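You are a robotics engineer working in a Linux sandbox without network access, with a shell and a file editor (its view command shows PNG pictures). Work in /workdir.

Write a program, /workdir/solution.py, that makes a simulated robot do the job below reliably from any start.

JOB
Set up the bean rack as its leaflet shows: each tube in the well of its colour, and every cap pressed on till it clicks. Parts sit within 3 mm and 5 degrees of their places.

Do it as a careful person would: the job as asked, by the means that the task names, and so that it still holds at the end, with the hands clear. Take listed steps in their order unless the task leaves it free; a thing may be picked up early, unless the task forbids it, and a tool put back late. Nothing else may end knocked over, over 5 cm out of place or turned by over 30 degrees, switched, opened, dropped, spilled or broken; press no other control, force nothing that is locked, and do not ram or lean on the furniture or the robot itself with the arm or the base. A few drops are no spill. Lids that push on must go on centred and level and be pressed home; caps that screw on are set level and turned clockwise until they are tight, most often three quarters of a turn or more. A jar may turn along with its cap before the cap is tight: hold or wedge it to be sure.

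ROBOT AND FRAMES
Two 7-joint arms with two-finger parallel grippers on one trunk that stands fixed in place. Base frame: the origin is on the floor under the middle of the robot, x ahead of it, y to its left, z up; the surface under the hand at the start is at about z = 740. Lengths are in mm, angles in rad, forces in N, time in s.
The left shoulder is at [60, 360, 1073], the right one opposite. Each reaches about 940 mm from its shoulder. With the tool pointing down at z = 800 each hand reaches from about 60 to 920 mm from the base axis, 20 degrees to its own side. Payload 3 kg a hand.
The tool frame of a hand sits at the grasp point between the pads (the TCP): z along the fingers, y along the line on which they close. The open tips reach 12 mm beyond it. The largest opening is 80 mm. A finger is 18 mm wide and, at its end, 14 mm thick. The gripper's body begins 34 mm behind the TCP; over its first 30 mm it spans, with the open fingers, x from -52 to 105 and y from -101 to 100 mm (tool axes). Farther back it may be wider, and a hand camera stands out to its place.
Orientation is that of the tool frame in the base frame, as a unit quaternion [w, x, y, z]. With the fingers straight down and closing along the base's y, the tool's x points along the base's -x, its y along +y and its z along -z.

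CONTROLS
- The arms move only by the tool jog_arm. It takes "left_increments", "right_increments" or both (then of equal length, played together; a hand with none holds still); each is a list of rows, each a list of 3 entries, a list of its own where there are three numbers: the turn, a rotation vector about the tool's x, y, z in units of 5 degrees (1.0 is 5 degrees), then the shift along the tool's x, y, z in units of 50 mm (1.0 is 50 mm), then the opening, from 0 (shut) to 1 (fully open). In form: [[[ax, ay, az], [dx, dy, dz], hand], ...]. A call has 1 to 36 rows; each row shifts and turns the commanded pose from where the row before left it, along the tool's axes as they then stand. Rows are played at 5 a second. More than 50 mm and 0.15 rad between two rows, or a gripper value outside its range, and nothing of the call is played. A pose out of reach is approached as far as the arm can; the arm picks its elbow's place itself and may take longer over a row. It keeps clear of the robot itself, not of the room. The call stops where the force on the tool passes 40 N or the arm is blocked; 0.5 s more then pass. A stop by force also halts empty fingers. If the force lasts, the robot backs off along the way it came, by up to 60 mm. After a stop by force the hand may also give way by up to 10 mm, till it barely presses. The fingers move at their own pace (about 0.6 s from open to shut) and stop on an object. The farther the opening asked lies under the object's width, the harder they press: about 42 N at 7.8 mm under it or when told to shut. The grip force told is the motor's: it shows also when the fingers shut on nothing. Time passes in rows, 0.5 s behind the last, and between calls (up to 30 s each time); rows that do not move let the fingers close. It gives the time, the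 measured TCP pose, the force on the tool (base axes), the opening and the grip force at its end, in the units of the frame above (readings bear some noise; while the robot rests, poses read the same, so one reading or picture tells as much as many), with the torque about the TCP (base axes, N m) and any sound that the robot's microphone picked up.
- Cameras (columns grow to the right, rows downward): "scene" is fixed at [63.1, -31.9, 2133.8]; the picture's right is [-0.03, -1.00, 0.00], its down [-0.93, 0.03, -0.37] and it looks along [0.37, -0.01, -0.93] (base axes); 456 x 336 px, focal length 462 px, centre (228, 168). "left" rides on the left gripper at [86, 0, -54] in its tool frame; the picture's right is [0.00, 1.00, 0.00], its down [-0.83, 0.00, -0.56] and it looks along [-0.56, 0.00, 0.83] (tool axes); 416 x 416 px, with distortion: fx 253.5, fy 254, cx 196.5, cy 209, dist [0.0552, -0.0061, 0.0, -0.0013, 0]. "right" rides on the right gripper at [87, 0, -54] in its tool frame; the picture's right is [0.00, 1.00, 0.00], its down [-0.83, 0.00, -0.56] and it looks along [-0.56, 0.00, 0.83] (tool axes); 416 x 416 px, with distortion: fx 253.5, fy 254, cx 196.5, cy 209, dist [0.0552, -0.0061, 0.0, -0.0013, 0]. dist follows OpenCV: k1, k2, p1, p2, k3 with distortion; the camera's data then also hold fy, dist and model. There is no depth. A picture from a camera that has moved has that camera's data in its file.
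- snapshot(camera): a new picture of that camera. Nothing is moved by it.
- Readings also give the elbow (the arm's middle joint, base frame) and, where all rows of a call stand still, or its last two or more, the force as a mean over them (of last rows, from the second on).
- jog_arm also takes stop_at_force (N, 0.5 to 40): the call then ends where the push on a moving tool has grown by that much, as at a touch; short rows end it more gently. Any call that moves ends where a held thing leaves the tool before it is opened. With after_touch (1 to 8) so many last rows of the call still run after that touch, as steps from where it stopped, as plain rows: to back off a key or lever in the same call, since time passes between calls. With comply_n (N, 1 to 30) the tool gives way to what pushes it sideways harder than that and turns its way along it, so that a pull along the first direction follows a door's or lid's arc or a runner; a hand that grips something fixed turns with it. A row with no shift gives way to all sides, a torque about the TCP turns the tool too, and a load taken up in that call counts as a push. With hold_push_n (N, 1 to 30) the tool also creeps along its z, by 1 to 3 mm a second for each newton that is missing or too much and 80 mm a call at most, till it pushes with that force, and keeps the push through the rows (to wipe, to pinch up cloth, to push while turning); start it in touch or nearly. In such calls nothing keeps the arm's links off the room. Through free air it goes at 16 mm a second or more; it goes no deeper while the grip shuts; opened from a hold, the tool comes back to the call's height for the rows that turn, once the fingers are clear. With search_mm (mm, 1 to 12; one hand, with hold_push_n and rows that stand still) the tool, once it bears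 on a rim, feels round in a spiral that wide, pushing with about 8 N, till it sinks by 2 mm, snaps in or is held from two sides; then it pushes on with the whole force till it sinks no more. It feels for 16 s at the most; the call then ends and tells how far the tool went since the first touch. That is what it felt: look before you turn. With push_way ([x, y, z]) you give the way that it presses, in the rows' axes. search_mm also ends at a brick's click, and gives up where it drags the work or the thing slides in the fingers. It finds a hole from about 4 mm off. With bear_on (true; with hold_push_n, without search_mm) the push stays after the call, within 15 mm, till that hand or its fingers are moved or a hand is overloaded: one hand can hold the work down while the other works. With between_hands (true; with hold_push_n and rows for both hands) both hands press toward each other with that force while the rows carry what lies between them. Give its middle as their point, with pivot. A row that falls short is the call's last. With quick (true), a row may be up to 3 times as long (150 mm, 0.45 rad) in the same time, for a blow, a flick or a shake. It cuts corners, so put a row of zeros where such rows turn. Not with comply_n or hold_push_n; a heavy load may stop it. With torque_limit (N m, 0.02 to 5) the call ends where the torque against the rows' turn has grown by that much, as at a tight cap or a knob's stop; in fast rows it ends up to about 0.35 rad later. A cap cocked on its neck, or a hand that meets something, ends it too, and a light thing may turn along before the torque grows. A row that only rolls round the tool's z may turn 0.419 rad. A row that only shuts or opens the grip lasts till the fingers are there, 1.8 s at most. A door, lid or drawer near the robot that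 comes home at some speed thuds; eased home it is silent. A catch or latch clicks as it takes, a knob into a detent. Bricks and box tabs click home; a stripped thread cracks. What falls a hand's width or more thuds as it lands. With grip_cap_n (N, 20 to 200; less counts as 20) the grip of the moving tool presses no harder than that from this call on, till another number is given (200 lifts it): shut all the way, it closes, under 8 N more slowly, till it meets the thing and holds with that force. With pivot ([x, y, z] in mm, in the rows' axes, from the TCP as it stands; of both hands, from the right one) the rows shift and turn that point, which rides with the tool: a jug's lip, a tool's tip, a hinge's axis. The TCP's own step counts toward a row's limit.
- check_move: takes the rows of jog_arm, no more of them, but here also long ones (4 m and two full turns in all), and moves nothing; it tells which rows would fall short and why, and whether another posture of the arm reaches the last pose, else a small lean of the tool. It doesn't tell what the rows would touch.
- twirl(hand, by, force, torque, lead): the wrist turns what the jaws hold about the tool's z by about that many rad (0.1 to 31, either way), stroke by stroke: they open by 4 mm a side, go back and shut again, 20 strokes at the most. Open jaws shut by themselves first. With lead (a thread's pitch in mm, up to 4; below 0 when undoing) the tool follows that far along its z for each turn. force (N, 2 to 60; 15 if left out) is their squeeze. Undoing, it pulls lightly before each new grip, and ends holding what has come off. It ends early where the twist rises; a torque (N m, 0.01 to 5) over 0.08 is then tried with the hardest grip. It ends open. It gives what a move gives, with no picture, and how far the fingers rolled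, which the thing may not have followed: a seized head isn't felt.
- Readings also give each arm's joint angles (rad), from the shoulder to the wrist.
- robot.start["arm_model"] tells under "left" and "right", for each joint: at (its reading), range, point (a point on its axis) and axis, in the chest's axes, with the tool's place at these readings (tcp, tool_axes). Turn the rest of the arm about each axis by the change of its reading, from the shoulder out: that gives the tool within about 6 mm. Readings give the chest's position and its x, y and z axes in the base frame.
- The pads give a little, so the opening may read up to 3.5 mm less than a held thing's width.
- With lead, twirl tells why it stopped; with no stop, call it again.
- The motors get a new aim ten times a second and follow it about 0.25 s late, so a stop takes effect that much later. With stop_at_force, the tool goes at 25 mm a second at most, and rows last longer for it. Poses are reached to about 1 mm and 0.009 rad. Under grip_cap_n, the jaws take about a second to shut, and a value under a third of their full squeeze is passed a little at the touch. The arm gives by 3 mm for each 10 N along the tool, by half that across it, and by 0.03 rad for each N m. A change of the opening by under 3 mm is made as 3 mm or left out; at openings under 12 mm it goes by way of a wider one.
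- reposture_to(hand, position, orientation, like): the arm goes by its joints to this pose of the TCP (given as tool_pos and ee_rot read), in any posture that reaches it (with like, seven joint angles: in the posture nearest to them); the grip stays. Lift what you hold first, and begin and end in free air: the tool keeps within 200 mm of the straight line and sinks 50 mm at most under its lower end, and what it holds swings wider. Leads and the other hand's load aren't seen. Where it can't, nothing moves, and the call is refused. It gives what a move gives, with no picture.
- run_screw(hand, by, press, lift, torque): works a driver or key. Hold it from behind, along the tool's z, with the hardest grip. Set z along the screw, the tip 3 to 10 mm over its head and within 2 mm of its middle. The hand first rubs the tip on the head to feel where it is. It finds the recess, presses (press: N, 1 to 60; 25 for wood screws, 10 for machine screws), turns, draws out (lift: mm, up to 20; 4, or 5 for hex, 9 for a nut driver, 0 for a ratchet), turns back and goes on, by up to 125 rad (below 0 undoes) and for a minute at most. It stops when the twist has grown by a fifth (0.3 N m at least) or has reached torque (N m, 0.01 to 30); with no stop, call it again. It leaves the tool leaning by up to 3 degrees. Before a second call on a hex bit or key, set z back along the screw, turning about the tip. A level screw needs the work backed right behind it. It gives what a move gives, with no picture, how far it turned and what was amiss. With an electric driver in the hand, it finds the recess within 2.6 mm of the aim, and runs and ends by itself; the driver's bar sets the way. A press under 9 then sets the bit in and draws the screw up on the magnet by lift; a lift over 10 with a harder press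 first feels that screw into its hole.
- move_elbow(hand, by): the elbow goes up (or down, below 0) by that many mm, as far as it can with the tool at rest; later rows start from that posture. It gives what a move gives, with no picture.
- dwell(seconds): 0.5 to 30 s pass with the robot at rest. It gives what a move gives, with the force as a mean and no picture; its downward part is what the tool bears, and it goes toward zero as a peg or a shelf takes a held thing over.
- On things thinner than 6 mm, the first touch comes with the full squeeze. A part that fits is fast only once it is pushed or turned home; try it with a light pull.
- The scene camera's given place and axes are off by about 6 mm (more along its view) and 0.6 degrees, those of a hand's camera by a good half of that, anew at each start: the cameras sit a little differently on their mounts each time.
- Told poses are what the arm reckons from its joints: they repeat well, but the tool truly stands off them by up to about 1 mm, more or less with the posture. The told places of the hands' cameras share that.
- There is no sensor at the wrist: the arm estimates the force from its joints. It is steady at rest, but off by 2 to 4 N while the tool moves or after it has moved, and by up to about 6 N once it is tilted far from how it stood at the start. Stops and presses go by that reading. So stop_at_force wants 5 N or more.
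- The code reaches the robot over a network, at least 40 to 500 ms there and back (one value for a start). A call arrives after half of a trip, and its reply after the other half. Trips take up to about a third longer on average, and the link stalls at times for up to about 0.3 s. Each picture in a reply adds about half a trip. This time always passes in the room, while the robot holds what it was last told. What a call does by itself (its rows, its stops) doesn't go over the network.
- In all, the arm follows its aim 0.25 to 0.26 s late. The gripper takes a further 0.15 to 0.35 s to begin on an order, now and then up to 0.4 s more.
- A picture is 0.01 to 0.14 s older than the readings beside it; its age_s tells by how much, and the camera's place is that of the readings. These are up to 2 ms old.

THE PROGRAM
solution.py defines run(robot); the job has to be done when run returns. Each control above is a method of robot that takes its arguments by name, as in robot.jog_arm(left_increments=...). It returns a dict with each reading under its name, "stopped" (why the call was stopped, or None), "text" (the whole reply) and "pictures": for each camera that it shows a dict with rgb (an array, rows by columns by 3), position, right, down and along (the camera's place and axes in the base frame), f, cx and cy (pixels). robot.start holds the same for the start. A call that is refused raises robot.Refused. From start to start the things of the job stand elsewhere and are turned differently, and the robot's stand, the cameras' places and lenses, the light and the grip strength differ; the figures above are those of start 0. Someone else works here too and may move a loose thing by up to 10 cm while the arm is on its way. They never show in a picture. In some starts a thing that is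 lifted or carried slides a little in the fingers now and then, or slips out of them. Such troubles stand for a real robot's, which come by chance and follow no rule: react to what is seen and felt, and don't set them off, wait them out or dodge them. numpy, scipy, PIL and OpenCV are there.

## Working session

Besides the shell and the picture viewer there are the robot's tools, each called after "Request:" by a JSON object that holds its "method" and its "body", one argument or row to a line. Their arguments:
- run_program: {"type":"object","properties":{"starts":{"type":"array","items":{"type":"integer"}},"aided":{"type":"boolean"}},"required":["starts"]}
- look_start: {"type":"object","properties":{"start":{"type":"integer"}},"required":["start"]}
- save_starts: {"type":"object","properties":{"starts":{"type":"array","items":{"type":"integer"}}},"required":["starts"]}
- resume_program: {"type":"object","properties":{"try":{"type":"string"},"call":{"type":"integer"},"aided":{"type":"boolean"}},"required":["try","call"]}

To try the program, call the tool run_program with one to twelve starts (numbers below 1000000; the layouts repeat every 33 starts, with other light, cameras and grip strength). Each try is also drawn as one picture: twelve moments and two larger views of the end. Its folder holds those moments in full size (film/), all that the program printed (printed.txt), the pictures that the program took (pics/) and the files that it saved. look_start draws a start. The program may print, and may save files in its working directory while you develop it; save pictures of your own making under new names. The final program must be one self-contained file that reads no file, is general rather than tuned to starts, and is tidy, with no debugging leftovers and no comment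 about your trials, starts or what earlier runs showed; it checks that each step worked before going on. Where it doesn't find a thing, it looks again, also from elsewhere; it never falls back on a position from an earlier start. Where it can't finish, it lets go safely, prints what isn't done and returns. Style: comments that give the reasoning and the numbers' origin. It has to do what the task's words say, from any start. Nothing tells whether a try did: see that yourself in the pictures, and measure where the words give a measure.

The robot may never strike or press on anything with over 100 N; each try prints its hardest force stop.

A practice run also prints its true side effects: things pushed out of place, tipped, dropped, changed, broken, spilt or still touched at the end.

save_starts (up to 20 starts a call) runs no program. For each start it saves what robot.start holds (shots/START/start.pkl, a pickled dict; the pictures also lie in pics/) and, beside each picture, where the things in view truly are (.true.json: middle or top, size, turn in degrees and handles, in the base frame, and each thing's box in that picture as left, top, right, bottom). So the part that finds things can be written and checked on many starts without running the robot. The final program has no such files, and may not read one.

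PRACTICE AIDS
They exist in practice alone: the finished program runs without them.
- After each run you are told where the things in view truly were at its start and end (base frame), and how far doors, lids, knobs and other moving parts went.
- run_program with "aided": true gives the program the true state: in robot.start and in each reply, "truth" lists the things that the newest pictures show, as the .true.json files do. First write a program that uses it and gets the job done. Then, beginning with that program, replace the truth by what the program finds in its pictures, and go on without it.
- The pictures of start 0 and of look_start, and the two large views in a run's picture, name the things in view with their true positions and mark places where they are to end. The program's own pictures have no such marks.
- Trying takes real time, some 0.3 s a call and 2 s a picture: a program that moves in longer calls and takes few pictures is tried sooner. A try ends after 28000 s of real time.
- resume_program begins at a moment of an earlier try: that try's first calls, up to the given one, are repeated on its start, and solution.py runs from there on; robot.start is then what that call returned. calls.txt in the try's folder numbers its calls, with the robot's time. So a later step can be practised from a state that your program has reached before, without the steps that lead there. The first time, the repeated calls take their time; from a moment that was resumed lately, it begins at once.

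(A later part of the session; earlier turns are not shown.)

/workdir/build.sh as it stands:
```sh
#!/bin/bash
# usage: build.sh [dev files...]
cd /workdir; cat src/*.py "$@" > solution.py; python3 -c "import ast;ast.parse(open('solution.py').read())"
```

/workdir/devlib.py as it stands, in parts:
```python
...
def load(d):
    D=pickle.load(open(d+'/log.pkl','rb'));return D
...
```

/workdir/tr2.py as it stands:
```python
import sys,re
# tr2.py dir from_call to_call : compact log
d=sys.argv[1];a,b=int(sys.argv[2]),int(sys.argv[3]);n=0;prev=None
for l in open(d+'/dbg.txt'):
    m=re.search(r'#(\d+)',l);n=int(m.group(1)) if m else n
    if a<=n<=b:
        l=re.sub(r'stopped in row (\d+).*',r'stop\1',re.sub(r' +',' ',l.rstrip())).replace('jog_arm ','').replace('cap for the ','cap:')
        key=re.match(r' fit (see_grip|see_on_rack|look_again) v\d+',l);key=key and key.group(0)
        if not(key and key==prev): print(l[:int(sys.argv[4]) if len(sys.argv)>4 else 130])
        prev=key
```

Request:
{"method": "run_program", "body": {
  "starts": [1014,1015,1016,1017,1018,1019,1020,1021,1022,1023,1024,1025],
  "aided": false
}}

```text
start 1014: the program ran to its end; ended at 450 s after 242 calls; force stops 0; side effects: none; picture: runs/023_start1014/film.png
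truly, at the start (base frame, mm): bean rack base middle [699.0, 50.0, 788.0], turned -90.0 degrees; oak guide bar middle [565.0, 50.0, 770.0], turned -90.0 degrees; red bean tube middle [523.0, 256.0, 804.0], turned -22.0 degrees; yellow bean tube middle [758.0, 268.0, 803.0], turned 60.0 degrees; green bean tube middle [624.0, 112.0, 804.0], turned -158.0 degrees; blue bean tube middle [643.0, 320.0, 803.0], turned 86.0 degrees; purple bean tube middle [825.0, 148.0, 755.0], turned -92.0 degrees; tube cap middle [657.0, -138.0, 765.0], turned -28.0 degrees; tube cap middle [644.0, -220.0, 765.0], turned 61.0 degrees; tube cap middle [738.0, -197.0, 765.0], turned 95.0 degrees; tube cap middle [529.0, -137.0, 765.0], turned -128.0 degrees; tube cap middle [503.0, -235.0, 757.0], turned 148.0 degrees; rack parts board middle [640.0, 50.0, 752.0], turned -90.0 degrees; bean rack leaflet middle [910.0, -245.0, 873.0], turned -89.0 degrees; red napkin middle [603.0, -429.0, 748.0], its own corners [[572.0, -302.0, 741.0], [641.0, -484.0, 754.0], [619.0, -382.0, 755.0], [730.0, -435.0, 749.0]], 36% lying open
truly, at the end (base frame, mm): bean rack base middle [329.0, 1.0, 772.0], turned -90.0 degrees; oak guide bar middle [335.0, 1.0, 797.0], turned -90.0 degrees; red bean tube middle [335.0, 102.0, 800.0], turned -54.0 degrees; yellow bean tube middle [336.0, 52.0, 800.0], turned -2.0 degrees; green bean tube middle [335.0, 2.0, 800.0], turned -172.0 degrees; blue bean tube middle [335.0, -49.0, 800.0], turned 40.0 degrees; purple bean tube middle [336.0, -98.0, 800.0], turned -108.0 degrees; tube cap middle [335.0, 2.0, 842.0], turned 17.0 degrees; tube cap middle [335.0, 102.0, 842.0], turned 105.0 degrees; tube cap middle [336.0, 52.0, 842.0], turned 169.0 degrees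; tube cap middle [336.0, -98.0, 842.0], turned -114.0 degrees; tube cap middle [335.0, -49.0, 842.0], turned -146.0 degrees; red napkin middle [603.0, -429.0, 748.0], its own corners [[572.0, -302.0, 741.0], [641.0, -484.0, 754.0], [619.0, -382.0, 755.0], [730.0, -435.0, 749.0]], 36% lying open
The rack is set up, and all five caps have clicked.

start 1015: the program ran to its end; ended at 563 s after 260 calls; force stops 0; side effects: none; picture: runs/023_start1015/film.png
truly, at the start (base frame, mm): bean rack base middle [747.0, -16.0, 788.0], turned -89.0 degrees; oak guide bar middle [613.0, -18.0, 770.0], turned -89.0 degrees; red bean tube middle [533.0, 237.0, 788.0], turned 53.0 degrees; yellow bean tube middle [874.0, 73.0, 755.0], turned -90.0 degrees; green bean tube middle [658.0, 213.0, 804.0], turned 172.0 degrees; blue bean tube middle [833.0, 19.0, 788.0], turned -174.0 degrees; purple bean tube middle [707.0, 262.0, 803.0], turned 157.0 degrees; tube cap middle [776.0, -206.0, 765.0], turned 91.0 degrees; tube cap middle [782.0, -284.0, 765.0], turned -59.0 degrees; tube cap middle [662.0, -196.0, 765.0], turned 1.0 degrees; tube cap middle [545.0, -82.0, 757.0], turned -152.0 degrees; tube cap middle [673.0, -127.0, 765.0], turned 175.0 degrees; rack parts board middle [688.0, -17.0, 752.0], turned -89.0 degrees; red napkin middle [653.0, -479.0, 748.0], its own corners [[622.0, -352.0, 741.0], [691.0, -534.0, 754.0], [669.0, -432.0, 755.0], [780.0, -485.0, 749.0]], 36% lying open
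truly, at the end (base frame, mm): bean rack base middle [377.0, 4.0, 772.0], turned -89.0 degrees; oak guide bar middle [383.0, 4.0, 797.0], turned -89.0 degrees; red bean tube middle [382.0, 104.0, 800.0], turned 23.0 degrees; yellow bean tube middle [382.0, 55.0, 800.0], turned -169.0 degrees; green bean tube middle [383.0, 4.0, 800.0], turned 157.0 degrees; blue bean tube middle [384.0, -46.0, 800.0], turned 64.0 degrees; purple bean tube middle [384.0, -96.0, 800.0], turned 110.0 degrees; tube cap middle [384.0, -96.0, 842.0], turned 151.0 degrees; tube cap middle [382.0, 104.0, 842.0], turned 16.0 degrees; tube cap middle [382.0, 55.0, 842.0], turned 31.0 degrees; tube cap middle [384.0, -46.0, 842.0], turned 130.0 degrees; tube cap middle [383.0, 4.0, 842.0], turned -170.0 degrees; red napkin middle [653.0, -479.0, 748.0], its own corners [[622.0, -352.0, 741.0], [691.0, -534.0, 754.0], [669.0, -432.0, 755.0], [780.0, -485.0, 749.0]], 36% lying open
The rack is set up, and all five caps have clicked.

start 1016: the program ran to its end; ended at 563 s after 276 calls; force stops 0; side effects: none; picture: runs/023_start1016/film.png
truly, at the start (base frame, mm): bean rack base middle [699.0, 50.0, 788.0], turned -90.0 degrees; oak guide bar middle [565.0, 50.0, 770.0], turned -90.0 degrees; red bean tube middle [616.0, 241.0, 804.0], turned -55.0 degrees; yellow bean tube middle [734.0, 271.0, 803.0], turned 142.0 degrees; green bean tube middle [516.0, 389.0, 755.0], turned -169.0 degrees; blue bean tube middle [751.0, 330.0, 803.0], turned 117.0 degrees; purple bean tube middle [688.0, 410.0, 755.0], turned -13.0 degrees; tube cap middle [703.0, -286.0, 749.0], turned 124.0 degrees; tube cap middle [626.0, -302.0, 749.0], turned 134.0 degrees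; tube cap middle [783.0, 117.0, 758.0], turned -3.0 degrees; tube cap middle [542.0, -220.0, 765.0], turned 154.0 degrees; tube cap middle [663.0, -145.0, 765.0], turned 71.0 degrees; rack parts board middle [640.0, 50.0, 752.0], turned -90.0 degrees
truly, at the end (base frame, mm): bean rack base middle [329.0, 1.0, 772.0], turned -90.0 degrees; oak guide bar middle [335.0, 0.0, 797.0], turned -90.0 degrees; red bean tube middle [334.0, 101.0, 800.0], turned -85.0 degrees; yellow bean tube middle [335.0, 51.0, 800.0], turned 112.0 degrees; green bean tube middle [334.0, 1.0, 799.0], turned 12.0 degrees; blue bean tube middle [335.0, -50.0, 800.0], turned 13.0 degrees; purple bean tube middle [335.0, -100.0, 800.0], turned 121.0 degrees; tube cap middle [335.0, -50.0, 842.0], turned -89.0 degrees; tube cap middle [334.0, 1.0, 842.0], turned -119.0 degrees; tube cap middle [335.0, -100.0, 842.0], turned -105.0 degrees; tube cap middle [335.0, 51.0, 842.0], turned -161.0 degrees; tube cap middle [334.0, 101.0, 842.0], turned 115.0 degrees; red napkin middle [603.0, -429.0, 748.0], its own corners [[572.0, -302.0, 741.0], [641.0, -484.0, 754.0], [619.0, -382.0, 755.0], [730.0, -435.0, 749.0]], 36% lying open
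The rack is set up, and all five caps have clicked.

start 1017: the program ran to its end; ended at 724 s after 285 calls; force stops 0; side effects: none; picture: runs/023_start1017/film.png
truly, at the start (base frame, mm): bean rack base middle [801.0, 2.0, 788.0], turned -88.0 degrees; oak guide bar middle [667.0, -1.0, 770.0], turned -88.0 degrees; red bean tube middle [562.0, 78.0, 755.0], turned 91.0 degrees; yellow bean tube middle [845.0, 213.0, 803.0], turned 3.0 degrees; green bean tube middle [618.0, 179.0, 804.0], turned 96.0 degrees; blue bean tube middle [798.0, 347.0, 755.0], turned -178.0 degrees; purple bean tube middle [790.0, 188.0, 803.0], turned 74.0 degrees; tube cap middle [566.0, -61.0, 749.0], turned -12.0 degrees; tube cap middle [836.0, -247.0, 765.0], turned -69.0 degrees; tube cap middle [709.0, -278.0, 765.0], turned 76.0 degrees; tube cap middle [594.0, -311.0, 749.0], turned -106.0 degrees; tube cap middle [604.0, -205.0, 758.0], turned 144.0 degrees; red napkin middle [703.0, -479.0, 748.0], its own corners [[672.0, -352.0, 741.0], [741.0, -534.0, 754.0], [719.0, -432.0, 755.0], [830.0, -485.0, 749.0]], 36% lying open; rack parts board middle [742.0, 1.0, 752.0], turned -88.0 degrees; bean rack leaflet middle [1009.0, -250.0, 873.0], turned -89.0 degrees
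truly, at the end (base frame, mm): bean rack base middle [430.0, -8.0, 772.0], turned -88.0 degrees; oak guide bar middle [436.0, -8.0, 797.0], turned -88.0 degrees; red bean tube middle [434.0, 93.0, 800.0], turned -99.0 degrees; yellow bean tube middle [434.0, 42.0, 800.0], turned -55.0 degrees; green bean tube middle [436.0, -8.0, 800.0], turned 68.0 degrees; blue bean tube middle [436.0, -58.0, 799.0], turned 81.0 degrees; purple bean tube middle [438.0, -108.0, 800.0], turned 31.0 degrees; tube cap middle [438.0, -108.0, 842.0], turned 28.0 degrees; tube cap middle [434.0, 93.0, 842.0], turned -23.0 degrees; tube cap middle [436.0, -8.0, 842.0], turned 123.0 degrees; tube cap middle [436.0, -58.0, 842.0], turned 123.0 degrees; tube cap middle [434.0, 42.0, 842.0], turned -134.0 degrees
The rack is set up, and all five caps have clicked.

start 1018: the program ran to its end; ended at 814 s after 342 calls; force stops 0; side effects: none; picture: runs/023_start1018/film.png
truly, at the start (base frame, mm): bean rack base middle [699.0, 50.0, 788.0], turned -90.0 degrees; oak guide bar middle [565.0, 50.0, 770.0], turned -90.0 degrees; red bean tube middle [596.0, 398.0, 755.0], turned -6.0 degrees; yellow bean tube middle [833.0, 57.0, 755.0], turned 91.0 degrees; green bean tube middle [522.0, 254.0, 804.0], turned 56.0 degrees; blue bean tube middle [732.0, 399.0, 755.0], turned 178.0 degrees; purple bean tube middle [743.0, 261.0, 803.0], turned 170.0 degrees; tube cap middle [725.0, -140.0, 765.0], turned 90.0 degrees; tube cap middle [497.0, -143.0, 758.0], turned -138.0 degrees; tube cap middle [543.0, -253.0, 758.0], turned 167.0 degrees; tube cap middle [464.0, -41.0, 749.0], turned -85.0 degrees; tube cap middle [604.0, -230.0, 765.0], turned 30.0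 degrees; red napkin middle [603.0, -429.0, 748.0], its own corners [[572.0, -302.0, 741.0], [641.0, -484.0, 754.0], [619.0, -382.0, 755.0], [730.0, -435.0, 749.0]], 36% lying open; rack parts board middle [640.0, 50.0, 752.0], turned -90.0 degrees; bean rack leaflet middle [889.0, -267.0, 873.0], turned -89.0 degrees
truly, at the end (base frame, mm): bean rack base middle [329.0, 0.0, 772.0], turned -90.0 degrees; oak guide bar middle [335.0, 0.0, 797.0], turned -90.0 degrees; red bean tube middle [335.0, 101.0, 800.0], turned -154.0 degrees; yellow bean tube middle [335.0, 51.0, 800.0], turned -4.0 degrees; green bean tube middle [335.0, 0.0, 800.0], turned 11.0 degrees; blue bean tube middle [334.0, -49.0, 800.0], turned -63.0 degrees; purple bean tube middle [334.0, -100.0, 800.0], turned 109.0 degrees; tube cap middle [334.0, -49.0, 842.0], turned 124.0 degrees; tube cap middle [335.0, 51.0, 842.0], turned 157.0 degrees; tube cap middle [335.0, 0.0, 842.0], turned -166.0 degrees; tube cap middle [334.0, -100.0, 842.0], turned 100.0 degrees; tube cap middle [335.0, 101.0, 842.0], turned 75.0 degrees; red napkin middle [603.0, -429.0, 748.0], its own corners [[572.0, -302.0, 741.0], [641.0, -484.0, 754.0], [619.0, -382.0, 755.0], [730.0, -435.0, 749.0]], 36% lying open; bean rack leaflet middle [889.0, -267.0, 873.0], turned -89.0 degrees
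Looking again, as the fingers missed the cap for the green tube
The rack is set up, and all five caps have clicked.

start 1019: the program ran to its end; ended at 8200 s after 2984 calls; force stops 0; side effects: br tube3 on the floor; br tube2 is still touched; br cap2 is still touched; picture: runs/023_start1019/film.png
truly, at the start (base frame, mm): bean rack base middle [699.0, 50.0, 788.0], turned -90.0 degrees; oak guide bar middle [565.0, 50.0, 770.0], turned -90.0 degrees; red bean tube middle [461.0, 114.0, 788.0], turned 7.0 degrees; yellow bean tube middle [688.0, 271.0, 803.0], turned -152.0 degrees; green bean tube middle [459.0, 234.0, 788.0], turned 135.0 degrees; blue bean tube middle [623.0, 78.0, 804.0], turned -21.0 degrees; purple bean tube middle [844.0, 282.0, 755.0], turned -90.0 degrees; tube cap middle [785.0, 129.0, 757.0], turned 80.0 degrees; tube cap middle [526.0, -173.0, 765.0], turned 17.0 degrees; tube cap middle [498.0, -4.0, 758.0], turned 44.0 degrees; tube cap middle [507.0, -234.0, 758.0], turned 72.0 degrees; tube cap middle [497.0, -99.0, 758.0], turned 22.0 degrees; bean rack leaflet middle [899.0, -182.0, 873.0], turned -89.0 degrees; rack parts board middle [640.0, 50.0, 752.0], turned -90.0 degrees; red napkin middle [603.0, -429.0, 748.0], its own corners [[572.0, -302.0, 741.0], [641.0, -484.0, 754.0], [619.0, -382.0, 755.0], [730.0, -435.0, 749.0]], 36% lying open
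truly, at the end (base frame, mm): bean rack base middle [476.0, 264.0, 764.0], turned -74.0 degrees; oak guide bar middle [461.0, 45.0, 745.0], turned -83.0 degrees; red bean tube middle [261.0, 78.0, 755.0], turned -84.0 degrees; yellow bean tube middle [688.0, 271.0, 804.0], turned -152.0 degrees; green bean tube middle [137.0, 108.0, 755.0], turned 87.0 degrees; purple bean tube middle [844.0, 282.0, 755.0], turned -90.0 degrees; tube cap middle [784.0, 129.0, 757.0], turned 80.0 degrees; tube cap middle [526.0, -171.0, 765.0], turned 16.0 degrees; tube cap middle [465.0, -251.0, 749.0], turned 150.0 degrees; tube cap middle [376.0, -125.0, 749.0], turned -23.0 degrees; red napkin middle [603.0, -429.0, 748.0], its own corners [[572.0, -302.0, 741.0], [641.0, -484.0, 754.0], [619.0, -382.0, 755.0], [730.0, -435.0, 749.0]], 36% lying open
d or the base was not found
Looking again, as the board or the base was not found
Looking again, as the board or the base was not found
Looking again, as the board or the base was not found
Looking again, as the board or the base was not found
Looking again, as the board or the base was not found
Looking again, as the board or the base was not found
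Looking again, as the board or the base was not found
Looking again, as the board or the base was not found
Looking again, as the board or the base was not found
Looking again, as the board or the base was not found
Looking again, as the board or the base was not found
Looking again, as the board or the base was not found
Looking again, as the board or the base was not found
Looking again, as the board or the base was not found
Looking again, as the board or the base was not found
Looking again, as the board or the base was not found
Looking again, as the board or the base was not found
Looking again, as the board or the base was not found
Looking again, as the board or the base was not found
Looking again, as the board or the base was not found
Looking again, as the board or the base was not found
Looking again, as the board or the base was not found
Looking again, as the board or the base was not found
Looking again, as the board or the base was not found
Looking again, as the board or the base was not found
Looking again, as the board or the base was not found
Looking again, as the board or the base was not found
Looking again, as the board or the base was not found
Looking again, as the board or the base was not found
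Looking again, as the board or the base was not found
Looking again, as the board or the base was not found
Looking again, as the board or the base was not found
Looking again, as the board or the base was not found
Looking again, as the board or the base was not found
Looking again, as the board or the base was not found
Looking again, as the board or the base was not found
Looking again, as the board or the base was not found
Looking again, as the board or the base was not found
Looking again, as the board or the base was not found
Looking again, as the board or the base was not found
Looking again, as the board or the base was not found
Looking again, as the board or the base was not found
Not done: base, guide bar, red tube, yellow tube, green tube, blue tube, purple tube, cap for the red tube, cap for the yellow tube, cap for the green tube, cap for the blue tube, cap for the purple tube

start 1020: the program ran to its end; ended at 594 s after 296 calls; force stops 0; side effects: none; picture: runs/023_start1020/film.png
truly, at the start (base frame, mm): bean rack base middle [812.0, 45.0, 787.0], turned 2.0 degrees; oak guide bar middle [628.0, -24.0, 770.0], turned -90.0 degrees; red bean tube middle [511.0, 63.0, 755.0], turned -90.0 degrees; yellow bean tube middle [818.0, 242.0, 803.0], turned -69.0 degrees; green bean tube middle [616.0, 207.0, 804.0], turned 31.0 degrees; blue bean tube middle [777.0, 169.0, 803.0], turned -16.0 degrees; purple bean tube middle [687.0, -51.0, 804.0], turned 123.0 degrees; tube cap middle [775.0, -206.0, 765.0], turned -126.0 degrees; tube cap middle [699.0, -289.0, 765.0], turned -47.0 degrees; tube cap middle [627.0, -246.0, 765.0], turned 163.0 degrees; tube cap middle [560.0, 1.0, 758.0], turned 39.0 degrees;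 tube cap middle [690.0, -110.0, 765.0], turned -47.0 degrees; rack parts board middle [703.0, -24.0, 752.0], turned -90.0 degrees; bean rack leaflet middle [951.0, -296.0, 873.0], turned -89.0 degrees; red napkin middle [653.0, -479.0, 748.0], its own corners [[622.0, -352.0, 741.0], [691.0, -534.0, 754.0], [669.0, -432.0, 755.0], [780.0, -485.0, 749.0]], 36% lying open
truly, at the end (base frame, mm): bean rack base middle [391.0, 2.0, 772.0], turned -90.0 degrees; oak guide bar middle [398.0, 3.0, 797.0], turned -90.0 degrees; red bean tube middle [398.0, 103.0, 800.0], turned -34.0 degrees; yellow bean tube middle [398.0, 52.0, 800.0], turned -129.0 degrees; green bean tube middle [397.0, 2.0, 800.0], turned 0.0 degrees; blue bean tube middle [398.0, -48.0, 800.0], turned -48.0 degrees; purple bean tube middle [397.0, -98.0, 800.0], turned 138.0 degrees; tube cap middle [398.0, 103.0, 842.0], turned -66.0 degrees; tube cap middle [397.0, 2.0, 842.0], turned -3.0 degrees; tube cap middle [398.0, 52.0, 842.0], turned -168.0 degrees; tube cap middle [398.0, -48.0, 842.0], turned -26.0 degrees; tube cap middle [397.0, -98.0, 842.0], turned -2.0 degrees; red napkin middle [653.0, -479.0, 748.0], its own corners [[622.0, -352.0, 741.0], [691.0, -534.0, 754.0], [669.0, -432.0, 755.0], [780.0, -485.0, 749.0]], 36% lying open
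Looking again, as the base has left the fingers
The rack is set up, and all five caps have clicked.

start 1021: the program ran to its end; ended at 648 s after 276 calls; force stops 0; side effects: none; picture: runs/023_start1021/film.png
truly, at the start (base frame, mm): bean rack base middle [708.0, -64.0, 788.0], turned -89.0 degrees; oak guide bar middle [574.0, -66.0, 770.0], turned -89.0 degrees; red bean tube middle [445.0, 44.0, 755.0], turned -88.0 degrees; yellow bean tube middle [716.0, 141.0, 803.0], turned -66.0 degrees; green bean tube middle [455.0, 198.0, 755.0], turned 93.0 degrees; blue bean tube middle [841.0, 104.0, 755.0], turned 94.0 degrees; purple bean tube middle [830.0, 14.0, 755.0], turned -91.0 degrees; tube cap middle [581.0, -243.0, 765.0], turned 14.0 degrees; tube cap middle [642.0, -243.0, 765.0], turned 88.0 degrees; tube cap middle [506.0, -184.0, 757.0], turned 146.0 degrees; tube cap middle [510.0, -259.0, 757.0], turned -63.0 degrees; tube cap middle [699.0, -328.0, 765.0], turned -52.0 degrees; bean rack leaflet middle [913.0, -319.0, 873.0], turned -89.0 degrees; rack parts board middle [649.0, -65.0, 752.0], turned -89.0 degrees; red napkin middle [603.0, -529.0, 748.0], its own corners [[572.0, -402.0, 741.0], [641.0, -584.0, 754.0], [619.0, -482.0, 755.0], [730.0, -535.0, 749.0]], 36% lying open
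truly, at the end (base frame, mm): bean rack base middle [337.0, 4.0, 772.0], turned -89.0 degrees; oak guide bar middle [343.0, 4.0, 797.0], turned -89.0 degrees; red bean tube middle [342.0, 105.0, 800.0], turned -11.0 degrees; yellow bean tube middle [342.0, 55.0, 800.0], turned -97.0 degrees; green bean tube middle [343.0, 4.0, 800.0], turned 170.0 degrees; blue bean tube middle [344.0, -45.0, 800.0], turned -3.0 degrees; purple bean tube middle [344.0, -96.0, 800.0], turned -161.0 degrees; tube cap middle [344.0, -96.0, 842.0], turned 45.0 degrees; tube cap middle [344.0, -45.0, 842.0], turned 126.0 degrees; tube cap middle [343.0, 4.0, 842.0], turned 91.0 degrees; tube cap middle [342.0, 55.0, 842.0], turned -131.0 degrees; tube cap middle [342.0, 105.0, 842.0], turned 9.0 degrees
The rack is set up, and all five caps have clicked.

start 1022: the program ran to its end; ended at 849 s after 401 calls; force stops 0; side effects: none; picture: runs/023_start1022/film.png
truly, at the start (base frame, mm): bean rack base middle [701.0, -56.0, 788.0], turned -90.0 degrees; oak guide bar middle [567.0, -57.0, 770.0], turned -90.0 degrees; red bean tube middle [575.0, 298.0, 755.0], turned 1.0 degrees; yellow bean tube middle [761.0, 160.0, 803.0], turned 148.0 degrees; green bean tube middle [442.0, 196.0, 755.0], turned 90.0 degrees; blue bean tube middle [754.0, 232.0, 803.0], turned -150.0 degrees; purple bean tube middle [646.0, 297.0, 755.0], turned -180.0 degrees; tube cap middle [729.0, -246.0, 765.0], turned 90.0 degrees; tube cap middle [715.0, -304.0, 765.0], turned 12.0 degrees; tube cap middle [625.0, -213.0, 765.0], turned 174.0 degrees; tube cap middle [522.0, -302.0, 765.0], turned -39.0 degrees; tube cap middle [527.0, -242.0, 765.0], turned 180.0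 degrees; rack parts board middle [642.0, -57.0, 752.0], turned -90.0 degrees; bean rack leaflet middle [893.0, -305.0, 873.0], turned -90.0 degrees; red napkin middle [603.0, -529.0, 748.0], its own corners [[572.0, -402.0, 741.0], [641.0, -584.0, 754.0], [619.0, -482.0, 755.0], [730.0, -535.0, 749.0]], 36% lying open
truly, at the end (base frame, mm): bean rack base middle [332.0, -10.0, 772.0], turned -90.0 degrees; oak guide bar middle [337.0, -10.0, 797.0], turned -90.0 degrees; red bean tube middle [337.0, 90.0, 800.0], turned -147.0 degrees; yellow bean tube middle [337.0, 41.0, 800.0], turned 72.0 degrees; green bean tube middle [338.0, -9.0, 800.0], turned 27.0 degrees; blue bean tube middle [337.0, -60.0, 800.0], turned 136.0 degrees; purple bean tube middle [337.0, -109.0, 800.0], turned 12.0 degrees; tube cap middle [337.0, 90.0, 842.0], turned 166.0 degrees; tube cap middle [338.0, -9.0, 842.0], turned 73.0 degrees; tube cap middle [337.0, 41.0, 842.0], turned -135.0 degrees; tube cap middle [337.0, -60.0, 842.0], turned 3.0 degrees; tube cap middle [337.0, -109.0, 842.0], turned -149.0 degrees; bean rack leaflet middle [893.0, -305.0, 873.0], turned -90.0 degrees
Looking again, as the green tube has left the fingers
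Looking again, as the green tube has left the fingers
Looking again, as the fingers missed the cap for the blue tube
The rack is set up, and all five caps have clicked.

start 1023: the program ran to its end; ended at 516 s after 267 calls; force stops 0; side effects: none; picture: runs/023_start1023/film.png
truly, at the start (base frame, mm): bean rack base middle [699.0, 17.0, 788.0], turned -91.0 degrees; oak guide bar middle [565.0, 18.0, 770.0], turned -91.0 degrees; red bean tube middle [550.0, 281.0, 804.0], turned -173.0 degrees; yellow bean tube middle [646.0, 302.0, 803.0], turned 22.0 degrees; green bean tube middle [442.0, 197.0, 755.0], turned -77.0 degrees; blue bean tube middle [720.0, 301.0, 803.0], turned -91.0 degrees; purple bean tube middle [827.0, 181.0, 755.0], turned -90.0 degrees; tube cap middle [818.0, 76.0, 749.0], turned 168.0 degrees; tube cap middle [682.0, -238.0, 765.0], turned 89.0 degrees; tube cap middle [492.0, -90.0, 757.0], turned -121.0 degrees; tube cap middle [675.0, -169.0, 765.0], turned 81.0 degrees; tube cap middle [511.0, -277.0, 757.0], turned 74.0 degrees; rack parts board middle [640.0, 18.0, 752.0], turned -91.0 degrees; red napkin middle [603.0, -479.0, 748.0], its own corners [[572.0, -352.0, 741.0], [641.0, -534.0, 754.0], [619.0, -432.0, 755.0], [730.0, -485.0, 749.0]], 36% lying open; bean rack leaflet middle [916.0, -322.0, 873.0], turned -90.0 degrees
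truly, at the end (base frame, mm): bean rack base middle [328.0, 22.0, 772.0], turned -90.0 degrees; oak guide bar middle [334.0, 22.0, 797.0], turned -90.0 degrees; red bean tube middle [335.0, 122.0, 800.0], turned 154.0 degrees; yellow bean tube middle [334.0, 72.0, 800.0], turned -9.0 degrees; green bean tube middle [335.0, 23.0, 800.0], turned 11.0 degrees; blue bean tube middle [335.0, -27.0, 800.0], turned -122.0 degrees; purple bean tube middle [334.0, -79.0, 800.0], turned 116.0 degrees; tube cap middle [334.0, 72.0, 842.0], turned -4.0 degrees; tube cap middle [335.0, 122.0, 842.0], turned 131.0 degrees; tube cap middle [335.0, -27.0, 842.0], turned 177.0 degrees; tube cap middle [335.0, 23.0, 842.0], turned 126.0 degrees; tube cap middle [334.0, -79.0, 842.0], turned 100.0 degrees; red napkin middle [603.0, -479.0, 748.0], its own corners [[572.0, -352.0, 741.0], [641.0, -534.0, 754.0], [619.0, -432.0, 755.0], [730.0, -485.0, 749.0]], 36% lying open
The rack is set up, and all five caps have clicked.

start 1024: the program ran to its end; ended at 467 s after 242 calls; force stops 0; side effects: none; picture: runs/023_start1024/film.png
truly, at the start (base frame, mm): bean rack base middle [699.0, 9.0, 788.0], turned 115.0 degrees; oak guide bar middle [565.0, 0.0, 770.0], turned -90.0 degrees; red bean tube middle [479.0, 132.0, 788.0], turned -117.0 degrees; yellow bean tube middle [750.0, 194.0, 803.0], turned 38.0 degrees; green bean tube middle [522.0, 219.0, 804.0], turned 42.0 degrees; blue bean tube middle [755.0, 279.0, 803.0], turned 107.0 degrees; purple bean tube middle [441.0, -36.0, 755.0], turned -56.0 degrees; tube cap middle [698.0, -184.0, 765.0], turned -46.0 degrees; tube cap middle [685.0, -255.0, 765.0], turned 90.0 degrees;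 tube cap middle [497.0, -197.0, 758.0], turned -82.0 degrees; tube cap middle [603.0, -277.0, 765.0], turned -104.0 degrees; tube cap middle [543.0, -263.0, 765.0], turned -172.0 degrees; rack parts board middle [640.0, 0.0, 752.0], turned -90.0 degrees
truly, at the end (base frame, mm): bean rack base middle [326.0, -1.0, 772.0], turned 90.0 degrees; oak guide bar middle [320.0, -1.0, 797.0], turned -90.0 degrees; red bean tube middle [321.0, -101.0, 800.0], turned -133.0 degrees; yellow bean tube middle [321.0, -50.0, 800.0], turned 9.0 degrees; green bean tube middle [321.0, -1.0, 799.0], turned -3.0 degrees; blue bean tube middle [320.0, 50.0, 800.0], turned 47.0 degrees; purple bean tube middle [320.0, 98.0, 800.0], turned 79.0 degrees; tube cap middle [320.0, 50.0, 842.0], turned -1.0 degrees; tube cap middle [321.0, -50.0, 842.0], turned 120.0 degrees; tube cap middle [321.0, -101.0, 842.0], turned -20.0 degrees; tube cap middle [321.0, -1.0, 842.0], turned -29.0 degrees; tube cap middle [320.0, 98.0, 842.0], turned -128.0 degrees; red napkin middle [603.0, -479.0, 748.0], its own corners [[572.0, -352.0, 741.0], [641.0, -534.0, 754.0], [619.0, -432.0, 755.0], [730.0, -485.0, 749.0]], 36% lying open
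The rack is set up, and all five caps have clicked.

start 1025: the program ran to its end; ended at 566 s after 283 calls; force stops 0; side effects: none; picture: runs/023_start1025/film.png
truly, at the start (base frame, mm): bean rack base middle [752.0, 4.0, 787.0], turned 177.0 degrees; oak guide bar middle [565.0, 0.0, 770.0], turned -90.0 degrees; red bean tube middle [465.0, 199.0, 788.0], turned -147.0 degrees; yellow bean tube middle [827.0, 81.0, 755.0], turned -98.0 degrees; green bean tube middle [489.0, 257.0, 788.0], turned 125.0 degrees; blue bean tube middle [751.0, 250.0, 803.0], turned -151.0 degrees; purple bean tube middle [698.0, 122.0, 803.0], turned 18.0 degrees; tube cap middle [664.0, -279.0, 765.0], turned 111.0 degrees; tube cap middle [532.0, -266.0, 765.0], turned 78.0 degrees; tube cap middle [497.0, -23.0, 758.0], turned 82.0 degrees; tube cap middle [586.0, -186.0, 765.0], turned 77.0 degrees; tube cap middle [660.0, -81.0, 765.0], turned -105.0 degrees; red napkin middle [603.0, -479.0, 748.0], its own corners [[572.0, -352.0, 741.0], [641.0, -534.0, 754.0], [619.0, -432.0, 755.0], [730.0, -485.0, 749.0]], 36% lying open; rack parts board middle [640.0, 0.0, 752.0], turned -90.0 degrees; bean rack leaflet middle [892.0, -294.0, 873.0], turned -89.0 degrees
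truly, at the end (base frame, mm): bean rack base middle [329.0, 1.0, 772.0], turned -90.0 degrees; oak guide bar middle [335.0, 1.0, 797.0], turned -90.0 degrees; red bean tube middle [335.0, 101.0, 800.0], turned -178.0 degrees; yellow bean tube middle [335.0, 52.0, 800.0], turned -101.0 degrees; green bean tube middle [335.0, 2.0, 800.0], turned 108.0 degrees; blue bean tube middle [334.0, -49.0, 800.0], turned 133.0 degrees; purple bean tube middle [335.0, -98.0, 800.0], turned -28.0 degrees; tube cap middle [335.0, 101.0, 842.0], turned 156.0 degrees; tube cap middle [335.0, 2.0, 842.0], turned 122.0 degrees; tube cap middle [335.0, 52.0, 842.0], turned 20.0 degrees; tube cap middle [335.0, -98.0, 842.0], turned 103.0 degrees; tube cap middle [334.0, -49.0, 842.0], turned -90.0 degrees; red napkin middle [603.0, -479.0, 748.0], its own corners [[572.0, -352.0, 741.0], [641.0, -534.0, 754.0], [619.0, -432.0, 755.0], [730.0, -485.0, 749.0]], 36% lying open; bean rack leaflet middle [892.0, -294.0, 873.0], turned -89.0 degrees
Looking again, as the fingers missed the cap for the purple tube
The rack is set up, and all five caps have clicked.
```

```bash
cd /workdir && d=runs/023_start1019; uniq -c $d/printed.txt | cut -c1-200; ls $d; ls $d/pics | wc -l; ls $d/pics/*.png | head -90 | xargs -n1 basename | sed 's/.png//' | tr '\n' ' '
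```

```text
      1 Looking again, as the base has left the fingers
      2 Looking again, as the base could not be set down
     57 Looking again, as the board or the base was not found
      1 Not done: base, guide bar, red tube, yellow tube, green tube, blue tube, purple tube, cap for the red tube, cap for the yellow tube, cap for the green tube, cap for the blue tube, cap for the 
calls.txt
film
film.png
pics
printed.txt
solution.py
2642
000_left 000_right 000_scene 004_left 006_left 009_left 011_left 014_left 016_left 019_left 023_right 026_right 029_right 031_right 034_right 036_right 039_right 043_left 051_left 059_left 061_left 073_left 075_left 078_left 080_left 083_left 085_left 087_left 091_right 093_right 096_right 098_right 1001_right 1003_right 1005_right 1008_left 100_right 1010_left 1012_left 1015_left 1018_right 1020_right 1022_right 1024_right 1027_left 1029_left 1031_left 1033_left 1035_left 1037_left 1039_left 103_right 1042_right 1044_right 1046_right 1048_right 1050_right 1052_right 1054_right 1057_left 1059_left 105_right 1061_left 1063_left 1068_right 1070_right 1072_right 1074_right 1078_left 1080_left 1082_left 1084_left 1086_left 1088_left 1090_left 1093_right 1095_right 1097_right 1099_right 109_left 1101_right 1103_right 1105_right 1108_left 1110_left 1112_left 1114_left 1117_right 1119_right 111_left 
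```

View /workdir/runs/023_start1019/film.png

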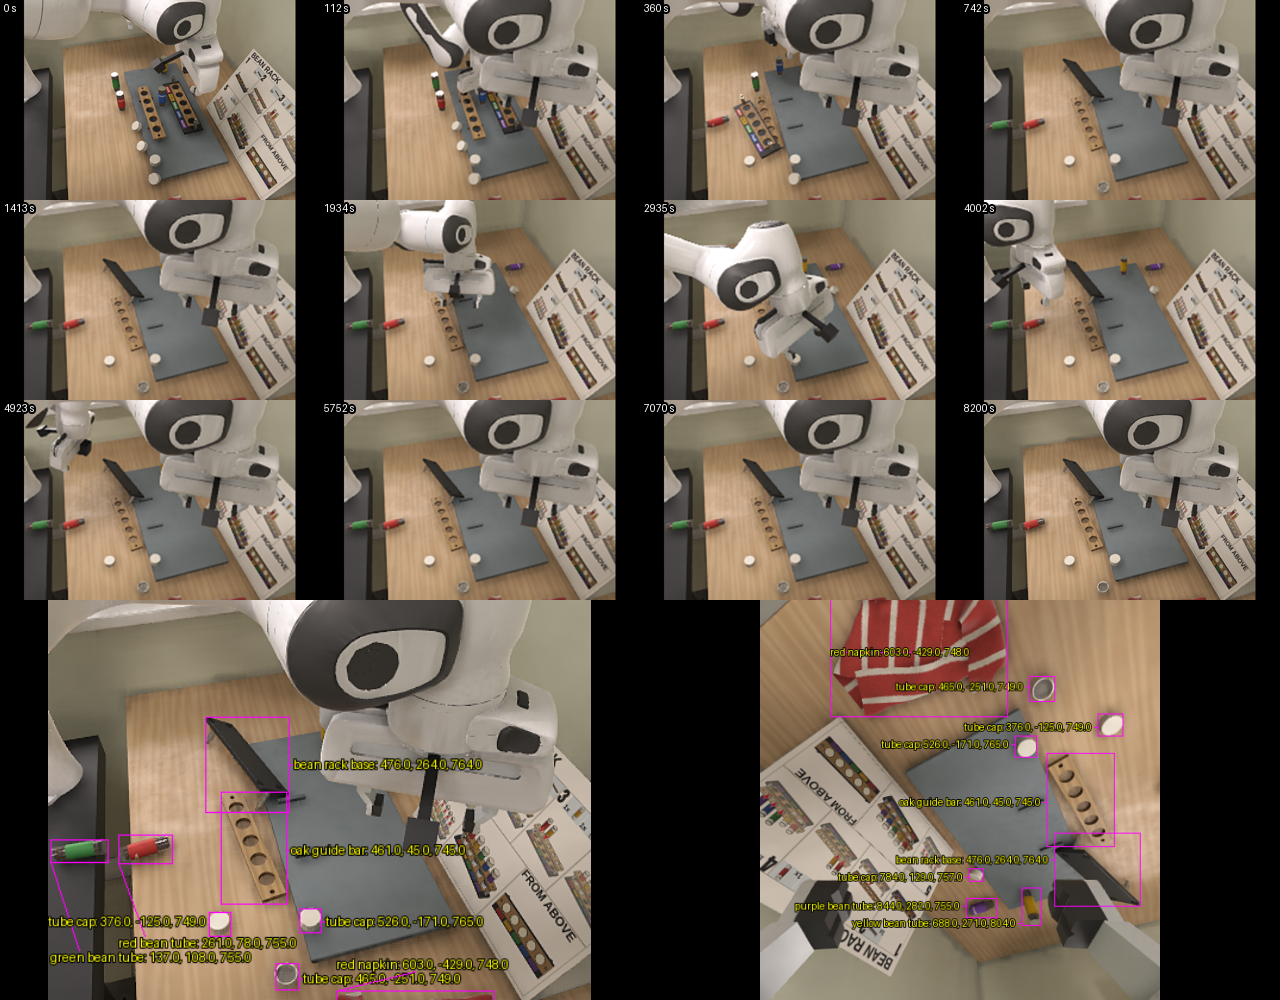

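```bash
cd /workdir && d=runs/023_start1019; python3 - <<'E'
import glob,os,json,cv2,numpy as np
d='runs/023_start1019'
fs=sorted(glob.glob(d+'/pics/*.png'),key=lambda f:int(os.path.basename(f).split('_')[0]))
T={int(l.split()[0]):l.split()[1] for l in open(d+'/calls.txt') if l[0].isdigit()}
for f in fs[3:]:
    n=int(os.path.basename(f).split('_')[0])
    if n<260:
        j=json.load(open(f[:-4]+'.json'));p=np.round(j['position']).astype(int)
        if p[2]<1030: print(os.path.basename(f)[:-4],T.get(n),p,end=' | ')
E
```

```text
043_left 124.9 [602 161 979] | 051_left 140.3 [559 383 962] | 059_left 163.1 [558 382 964] | 061_left 167.3 [705 136 926] | 131_left 386.8 [394 119 914] | 197_left 590.1 [388 108 913] | 
```

```bash
cd /workdir && cat > mont2.py <<'E'
import sys,glob,cv2,numpy as np,os
d=sys.argv[1];w=int(sys.argv[2]);ims=[]
for n in sys.argv[3:]:
    f=glob.glob(f"{d}/pics/{int(n):03d}_*.png")[0];im=cv2.imread(f);cv2.putText(im,os.path.basename(f),(5,18),0,.6,(0,255,255),2);ims.append(im)
while len(ims)%w: ims.append(ims[0]*0)
cv2.imwrite('m.png',np.vstack([np.hstack(ims[i:i+w]) for i in range(0,len(ims),w)]))
E
d=runs/023_start1019; sed -n '58,74p;126,146p' $d/calls.txt | tr '\n' ';'; ls $d/pics/*.png | xargs -n1 basename | sed 's/.png//' | sort -n | sed -n '36,100p' | tr '\n' ' '; python3 mont2.py $d 4 61 83 87 131 
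```

```text
58 158.5 s snapshot;59 163.1 s jog_arm;60 163.5 s snapshot;61 167.3 s jog_arm;62 167.7 s snapshot;63 172.7 s jog_arm;64 173.2 s snapshot;65 177.6 s jog_arm;66 178.0 s snapshot;67 181.4 s jog_arm;68 181.8 s snapshot;69 186.8 s jog_arm;70 190.3 s jog_arm;71 190.8 s snapshot;72 194.1 s jog_arm;73 194.6 s snapshot;74 199.1 s jog_arm;126 374.0 s snapshot;127 379.0 s jog_arm;128 382.6 s jog_arm;129 383.0 s snapshot;130 386.4 s jog_arm;131 386.8 s snapshot;132 391.4 s jog_arm;133 391.8 s snapshot;134 395.6 s jog_arm;135 396.0 s snapshot;136 401.0 s jog_arm;137 401.5 s snapshot;138 405.9 s jog_arm;139 406.3 s snapshot;140 409.7 s jog_arm;141 410.1 s snapshot;142 429.5 s jog_arm;143 433.3 s jog_arm;144 433.7 s snapshot;145 437.5 s jog_arm;146 437.9 s snapshot;109_left 111_left 113_left 116_left 119_right 121_right 124_right 126_right 131_left 141_left 143_left 145_left 148_left 150_left 152_left 154_left 158_right 160_right 162_right 164_right 167_right 169_right 171_right 175_left 177_left 179_left 181_left 186_right 188_right 190_right 192_right 197_left 208_left 210_left 212_left 214_left 216_left 219_left 221_left 224_right 226_right 228_right 230_right 233_right 235_right 237_right 240_left 242_left 244_left 247_left 251_right 253_right 255_right 257_right 262_left 264_left 266_left 268_left 270_left 272_left 274_left 278_right 280_right 282_right 284_right 
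```

View /workdir/m.png

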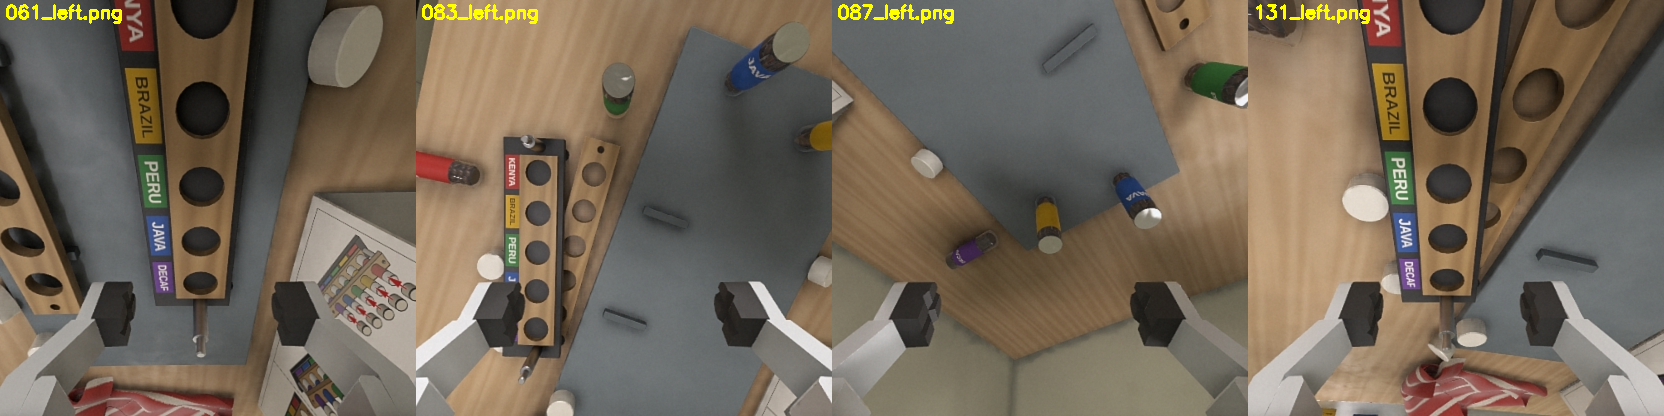

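```bash
cd /workdir && sed -i 's/^CAP=560/CAP=260/' dev_job.py && ./build.sh dev_job.py && sed -i 's/^CAP=260/CAP=560/' dev_job.py
```

```text
(no output)
```

Request:
{"method": "run_program", "body": {
  "starts": [1019],
  "aided": true
}}

```text
start 1019: the program ran to its end; ended at 603 s after 260 calls; force stops 0; side effects: none; picture: runs/024_start1019/film.png
truly, at the start (base frame, mm): bean rack base middle [699.0, 50.0, 788.0], turned -90.0 degrees; oak guide bar middle [565.0, 50.0, 770.0], turned -90.0 degrees; red bean tube middle [461.0, 114.0, 788.0], turned 7.0 degrees; yellow bean tube middle [688.0, 271.0, 803.0], turned -152.0 degrees; green bean tube middle [459.0, 234.0, 788.0], turned 135.0 degrees; blue bean tube middle [623.0, 78.0, 804.0], turned -21.0 degrees; purple bean tube middle [844.0, 282.0, 755.0], turned -90.0 degrees; tube cap middle [785.0, 129.0, 757.0], turned 80.0 degrees; tube cap middle [526.0, -173.0, 765.0], turned 17.0 degrees; tube cap middle [498.0, -4.0, 758.0], turned 44.0 degrees; tube cap middle [507.0, -234.0, 758.0], turned 72.0 degrees; tube cap middle [497.0, -99.0, 758.0], turned 22.0 degrees; bean rack leaflet middle [899.0, -182.0, 873.0], turned -89.0 degrees; rack parts board middle [640.0, 50.0, 752.0], turned -90.0 degrees; red napkin middle [603.0, -429.0, 748.0], its own corners [[572.0, -302.0, 741.0], [641.0, -484.0, 754.0], [619.0, -382.0, 755.0], [730.0, -435.0, 749.0]], 36% lying open
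truly, at the end (base frame, mm): bean rack base middle [329.0, 0.0, 772.0], turned -90.0 degrees; oak guide bar middle [335.0, 0.0, 797.0], turned -90.0 degrees; yellow bean tube middle [335.0, 50.0, 800.0], turned 179.0 degrees; green bean tube middle [336.0, 0.0, 800.0], turned 104.0 degrees; blue bean tube middle [336.0, -49.0, 800.0], turned -79.0 degrees; purple bean tube middle [336.0, -99.0, 800.0], turned -129.0 degrees; tube cap middle [335.0, 50.0, 842.0], turned 17.0 degrees; tube cap middle [336.0, -99.0, 842.0], turned 47.0 degrees; tube cap middle [336.0, 0.0, 842.0], turned -22.0 degrees; tube cap middle [336.0, -49.0, 842.0], turned 106.0 degrees; tube cap middle [335.0, 100.0, 842.0], turned -35.0 degrees; rack parts board middle [640.0, 50.0, 752.0], turned -90.0 degrees
call cap
```

```bash
cd /workdir; ls runs | tail -3; python3 tr2.py runs/024_start1019 30 66 150 | grep -v "fit " | head -24; cat runs/023_start1019/pics/083_left.json | tr -d ' \n' | cut -c1-500; echo; head -4 runs/023_start1019/calls.txt; sed -n '30,58p' runs/023_start1019/calls.txt | tr '\n' ';'
```

```text
023_start1024
023_start1025
024_start1019
#30 t69 step base
 #30 t69 make_room base
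 #33 t100 close_on blue tube left [623.7 77.6 835.3] y-75 l0
 gap 29.6 grip [ 0.3 0. 32.2] q [ 0.2 0.6 0.3 1.9 -0.2 0.7 -0.7]
 #37 t108 leave blue tube
 #39 t112 lower blue tube
 #42 left [579.8 299.5 835.1] F[ 2.4 -0.4 -0.5] gap29.5 stop7
 -> True left [ 0.3 -0.1 1.8] [579.8 299.5 835.1] y-75 l1
 #47 t127 close_on base left [705.7 50.5 783.1] y-90 l0
 gap 45.9 grip [0.2 0. 5.1] q [ 0.2 0.9 0.3 1.5 -0.3 0.8 -1. ]
 SHORT left [704.7 51. 782.9] y-90 l0 wanted [705.7 50.5 790.1] y-90 l0 [ 0.2 0.9 0.3 1.5 -0.3 0.8 -1. ]
 SHORT left [335.8 -1.2 794.6] y-90 l0 wanted [335.3 0.1 786.1] y-90 l0 [ 0.5 0.4 0.4 2.5 -0.4 0.3 -0.4]
 #55 t149 lower base
 #58 left [334.6 0.1 764.5] F[ 1.3 0.3 -15.7] gap45.9 stop6
 -> True left [0.3 0.3 3.1] [334.6 0.1 764.5] y-90 l1
#61 t158 step guide bar
 #63 t162 close_on guide bar left [565.7 49.8 770.9] y-90 l1
 gap 45.2 grip [ 0.6 0. -2.7] q [ 0.2 0.7 0.3 2. -0.3 0.5 -0.8]
{"position":[481.9,162.4,1075.4],"right":[0.9395,0.3427,0.0021],"down":[0.338,-0.9277,0.1589],"along":[0.0564,-0.1485,-0.9873],"f":253.5,"cx":196.5,"cy":209.0,"fy":254.0,"dist":[0.0552,-0.0061,0.0,-0.0013,0],"model":"radial","age_s":0.049}

1 3.2 s jog_arm
2 5.9 s jog_arm
3 6.3 s snapshot
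4 9.7 s jog_arm
30 69.7 s snapshot;31 99.3 s jog_arm;32 103.3 s jog_arm;33 103.7 s snapshot;34 105.7 s jog_arm;35 108.5 s jog_arm;36 110.5 s jog_arm;37 112.0 s jog_arm;38 116.6 s jog_arm;39 117.0 s snapshot;40 119.0 s jog_arm;41 120.7 s jog_arm;42 123.1 s jog_arm;43 124.9 s jog_arm;44 126.8 s jog_arm;45 127.2 s snapshot;46 131.8 s jog_arm;47 132.2 s snapshot;48 134.1 s jog_arm;49 136.8 s jog_arm;50 139.2 s jog_arm;51 140.3 s jog_arm;52 142.4 s jog_arm;53 143.9 s jog_arm;54 149.1 s jog_arm;55 154.2 s jog_arm;56 154.7 s snapshot;57 158.1 s jog_arm;58 158.5 s snapshot;
```

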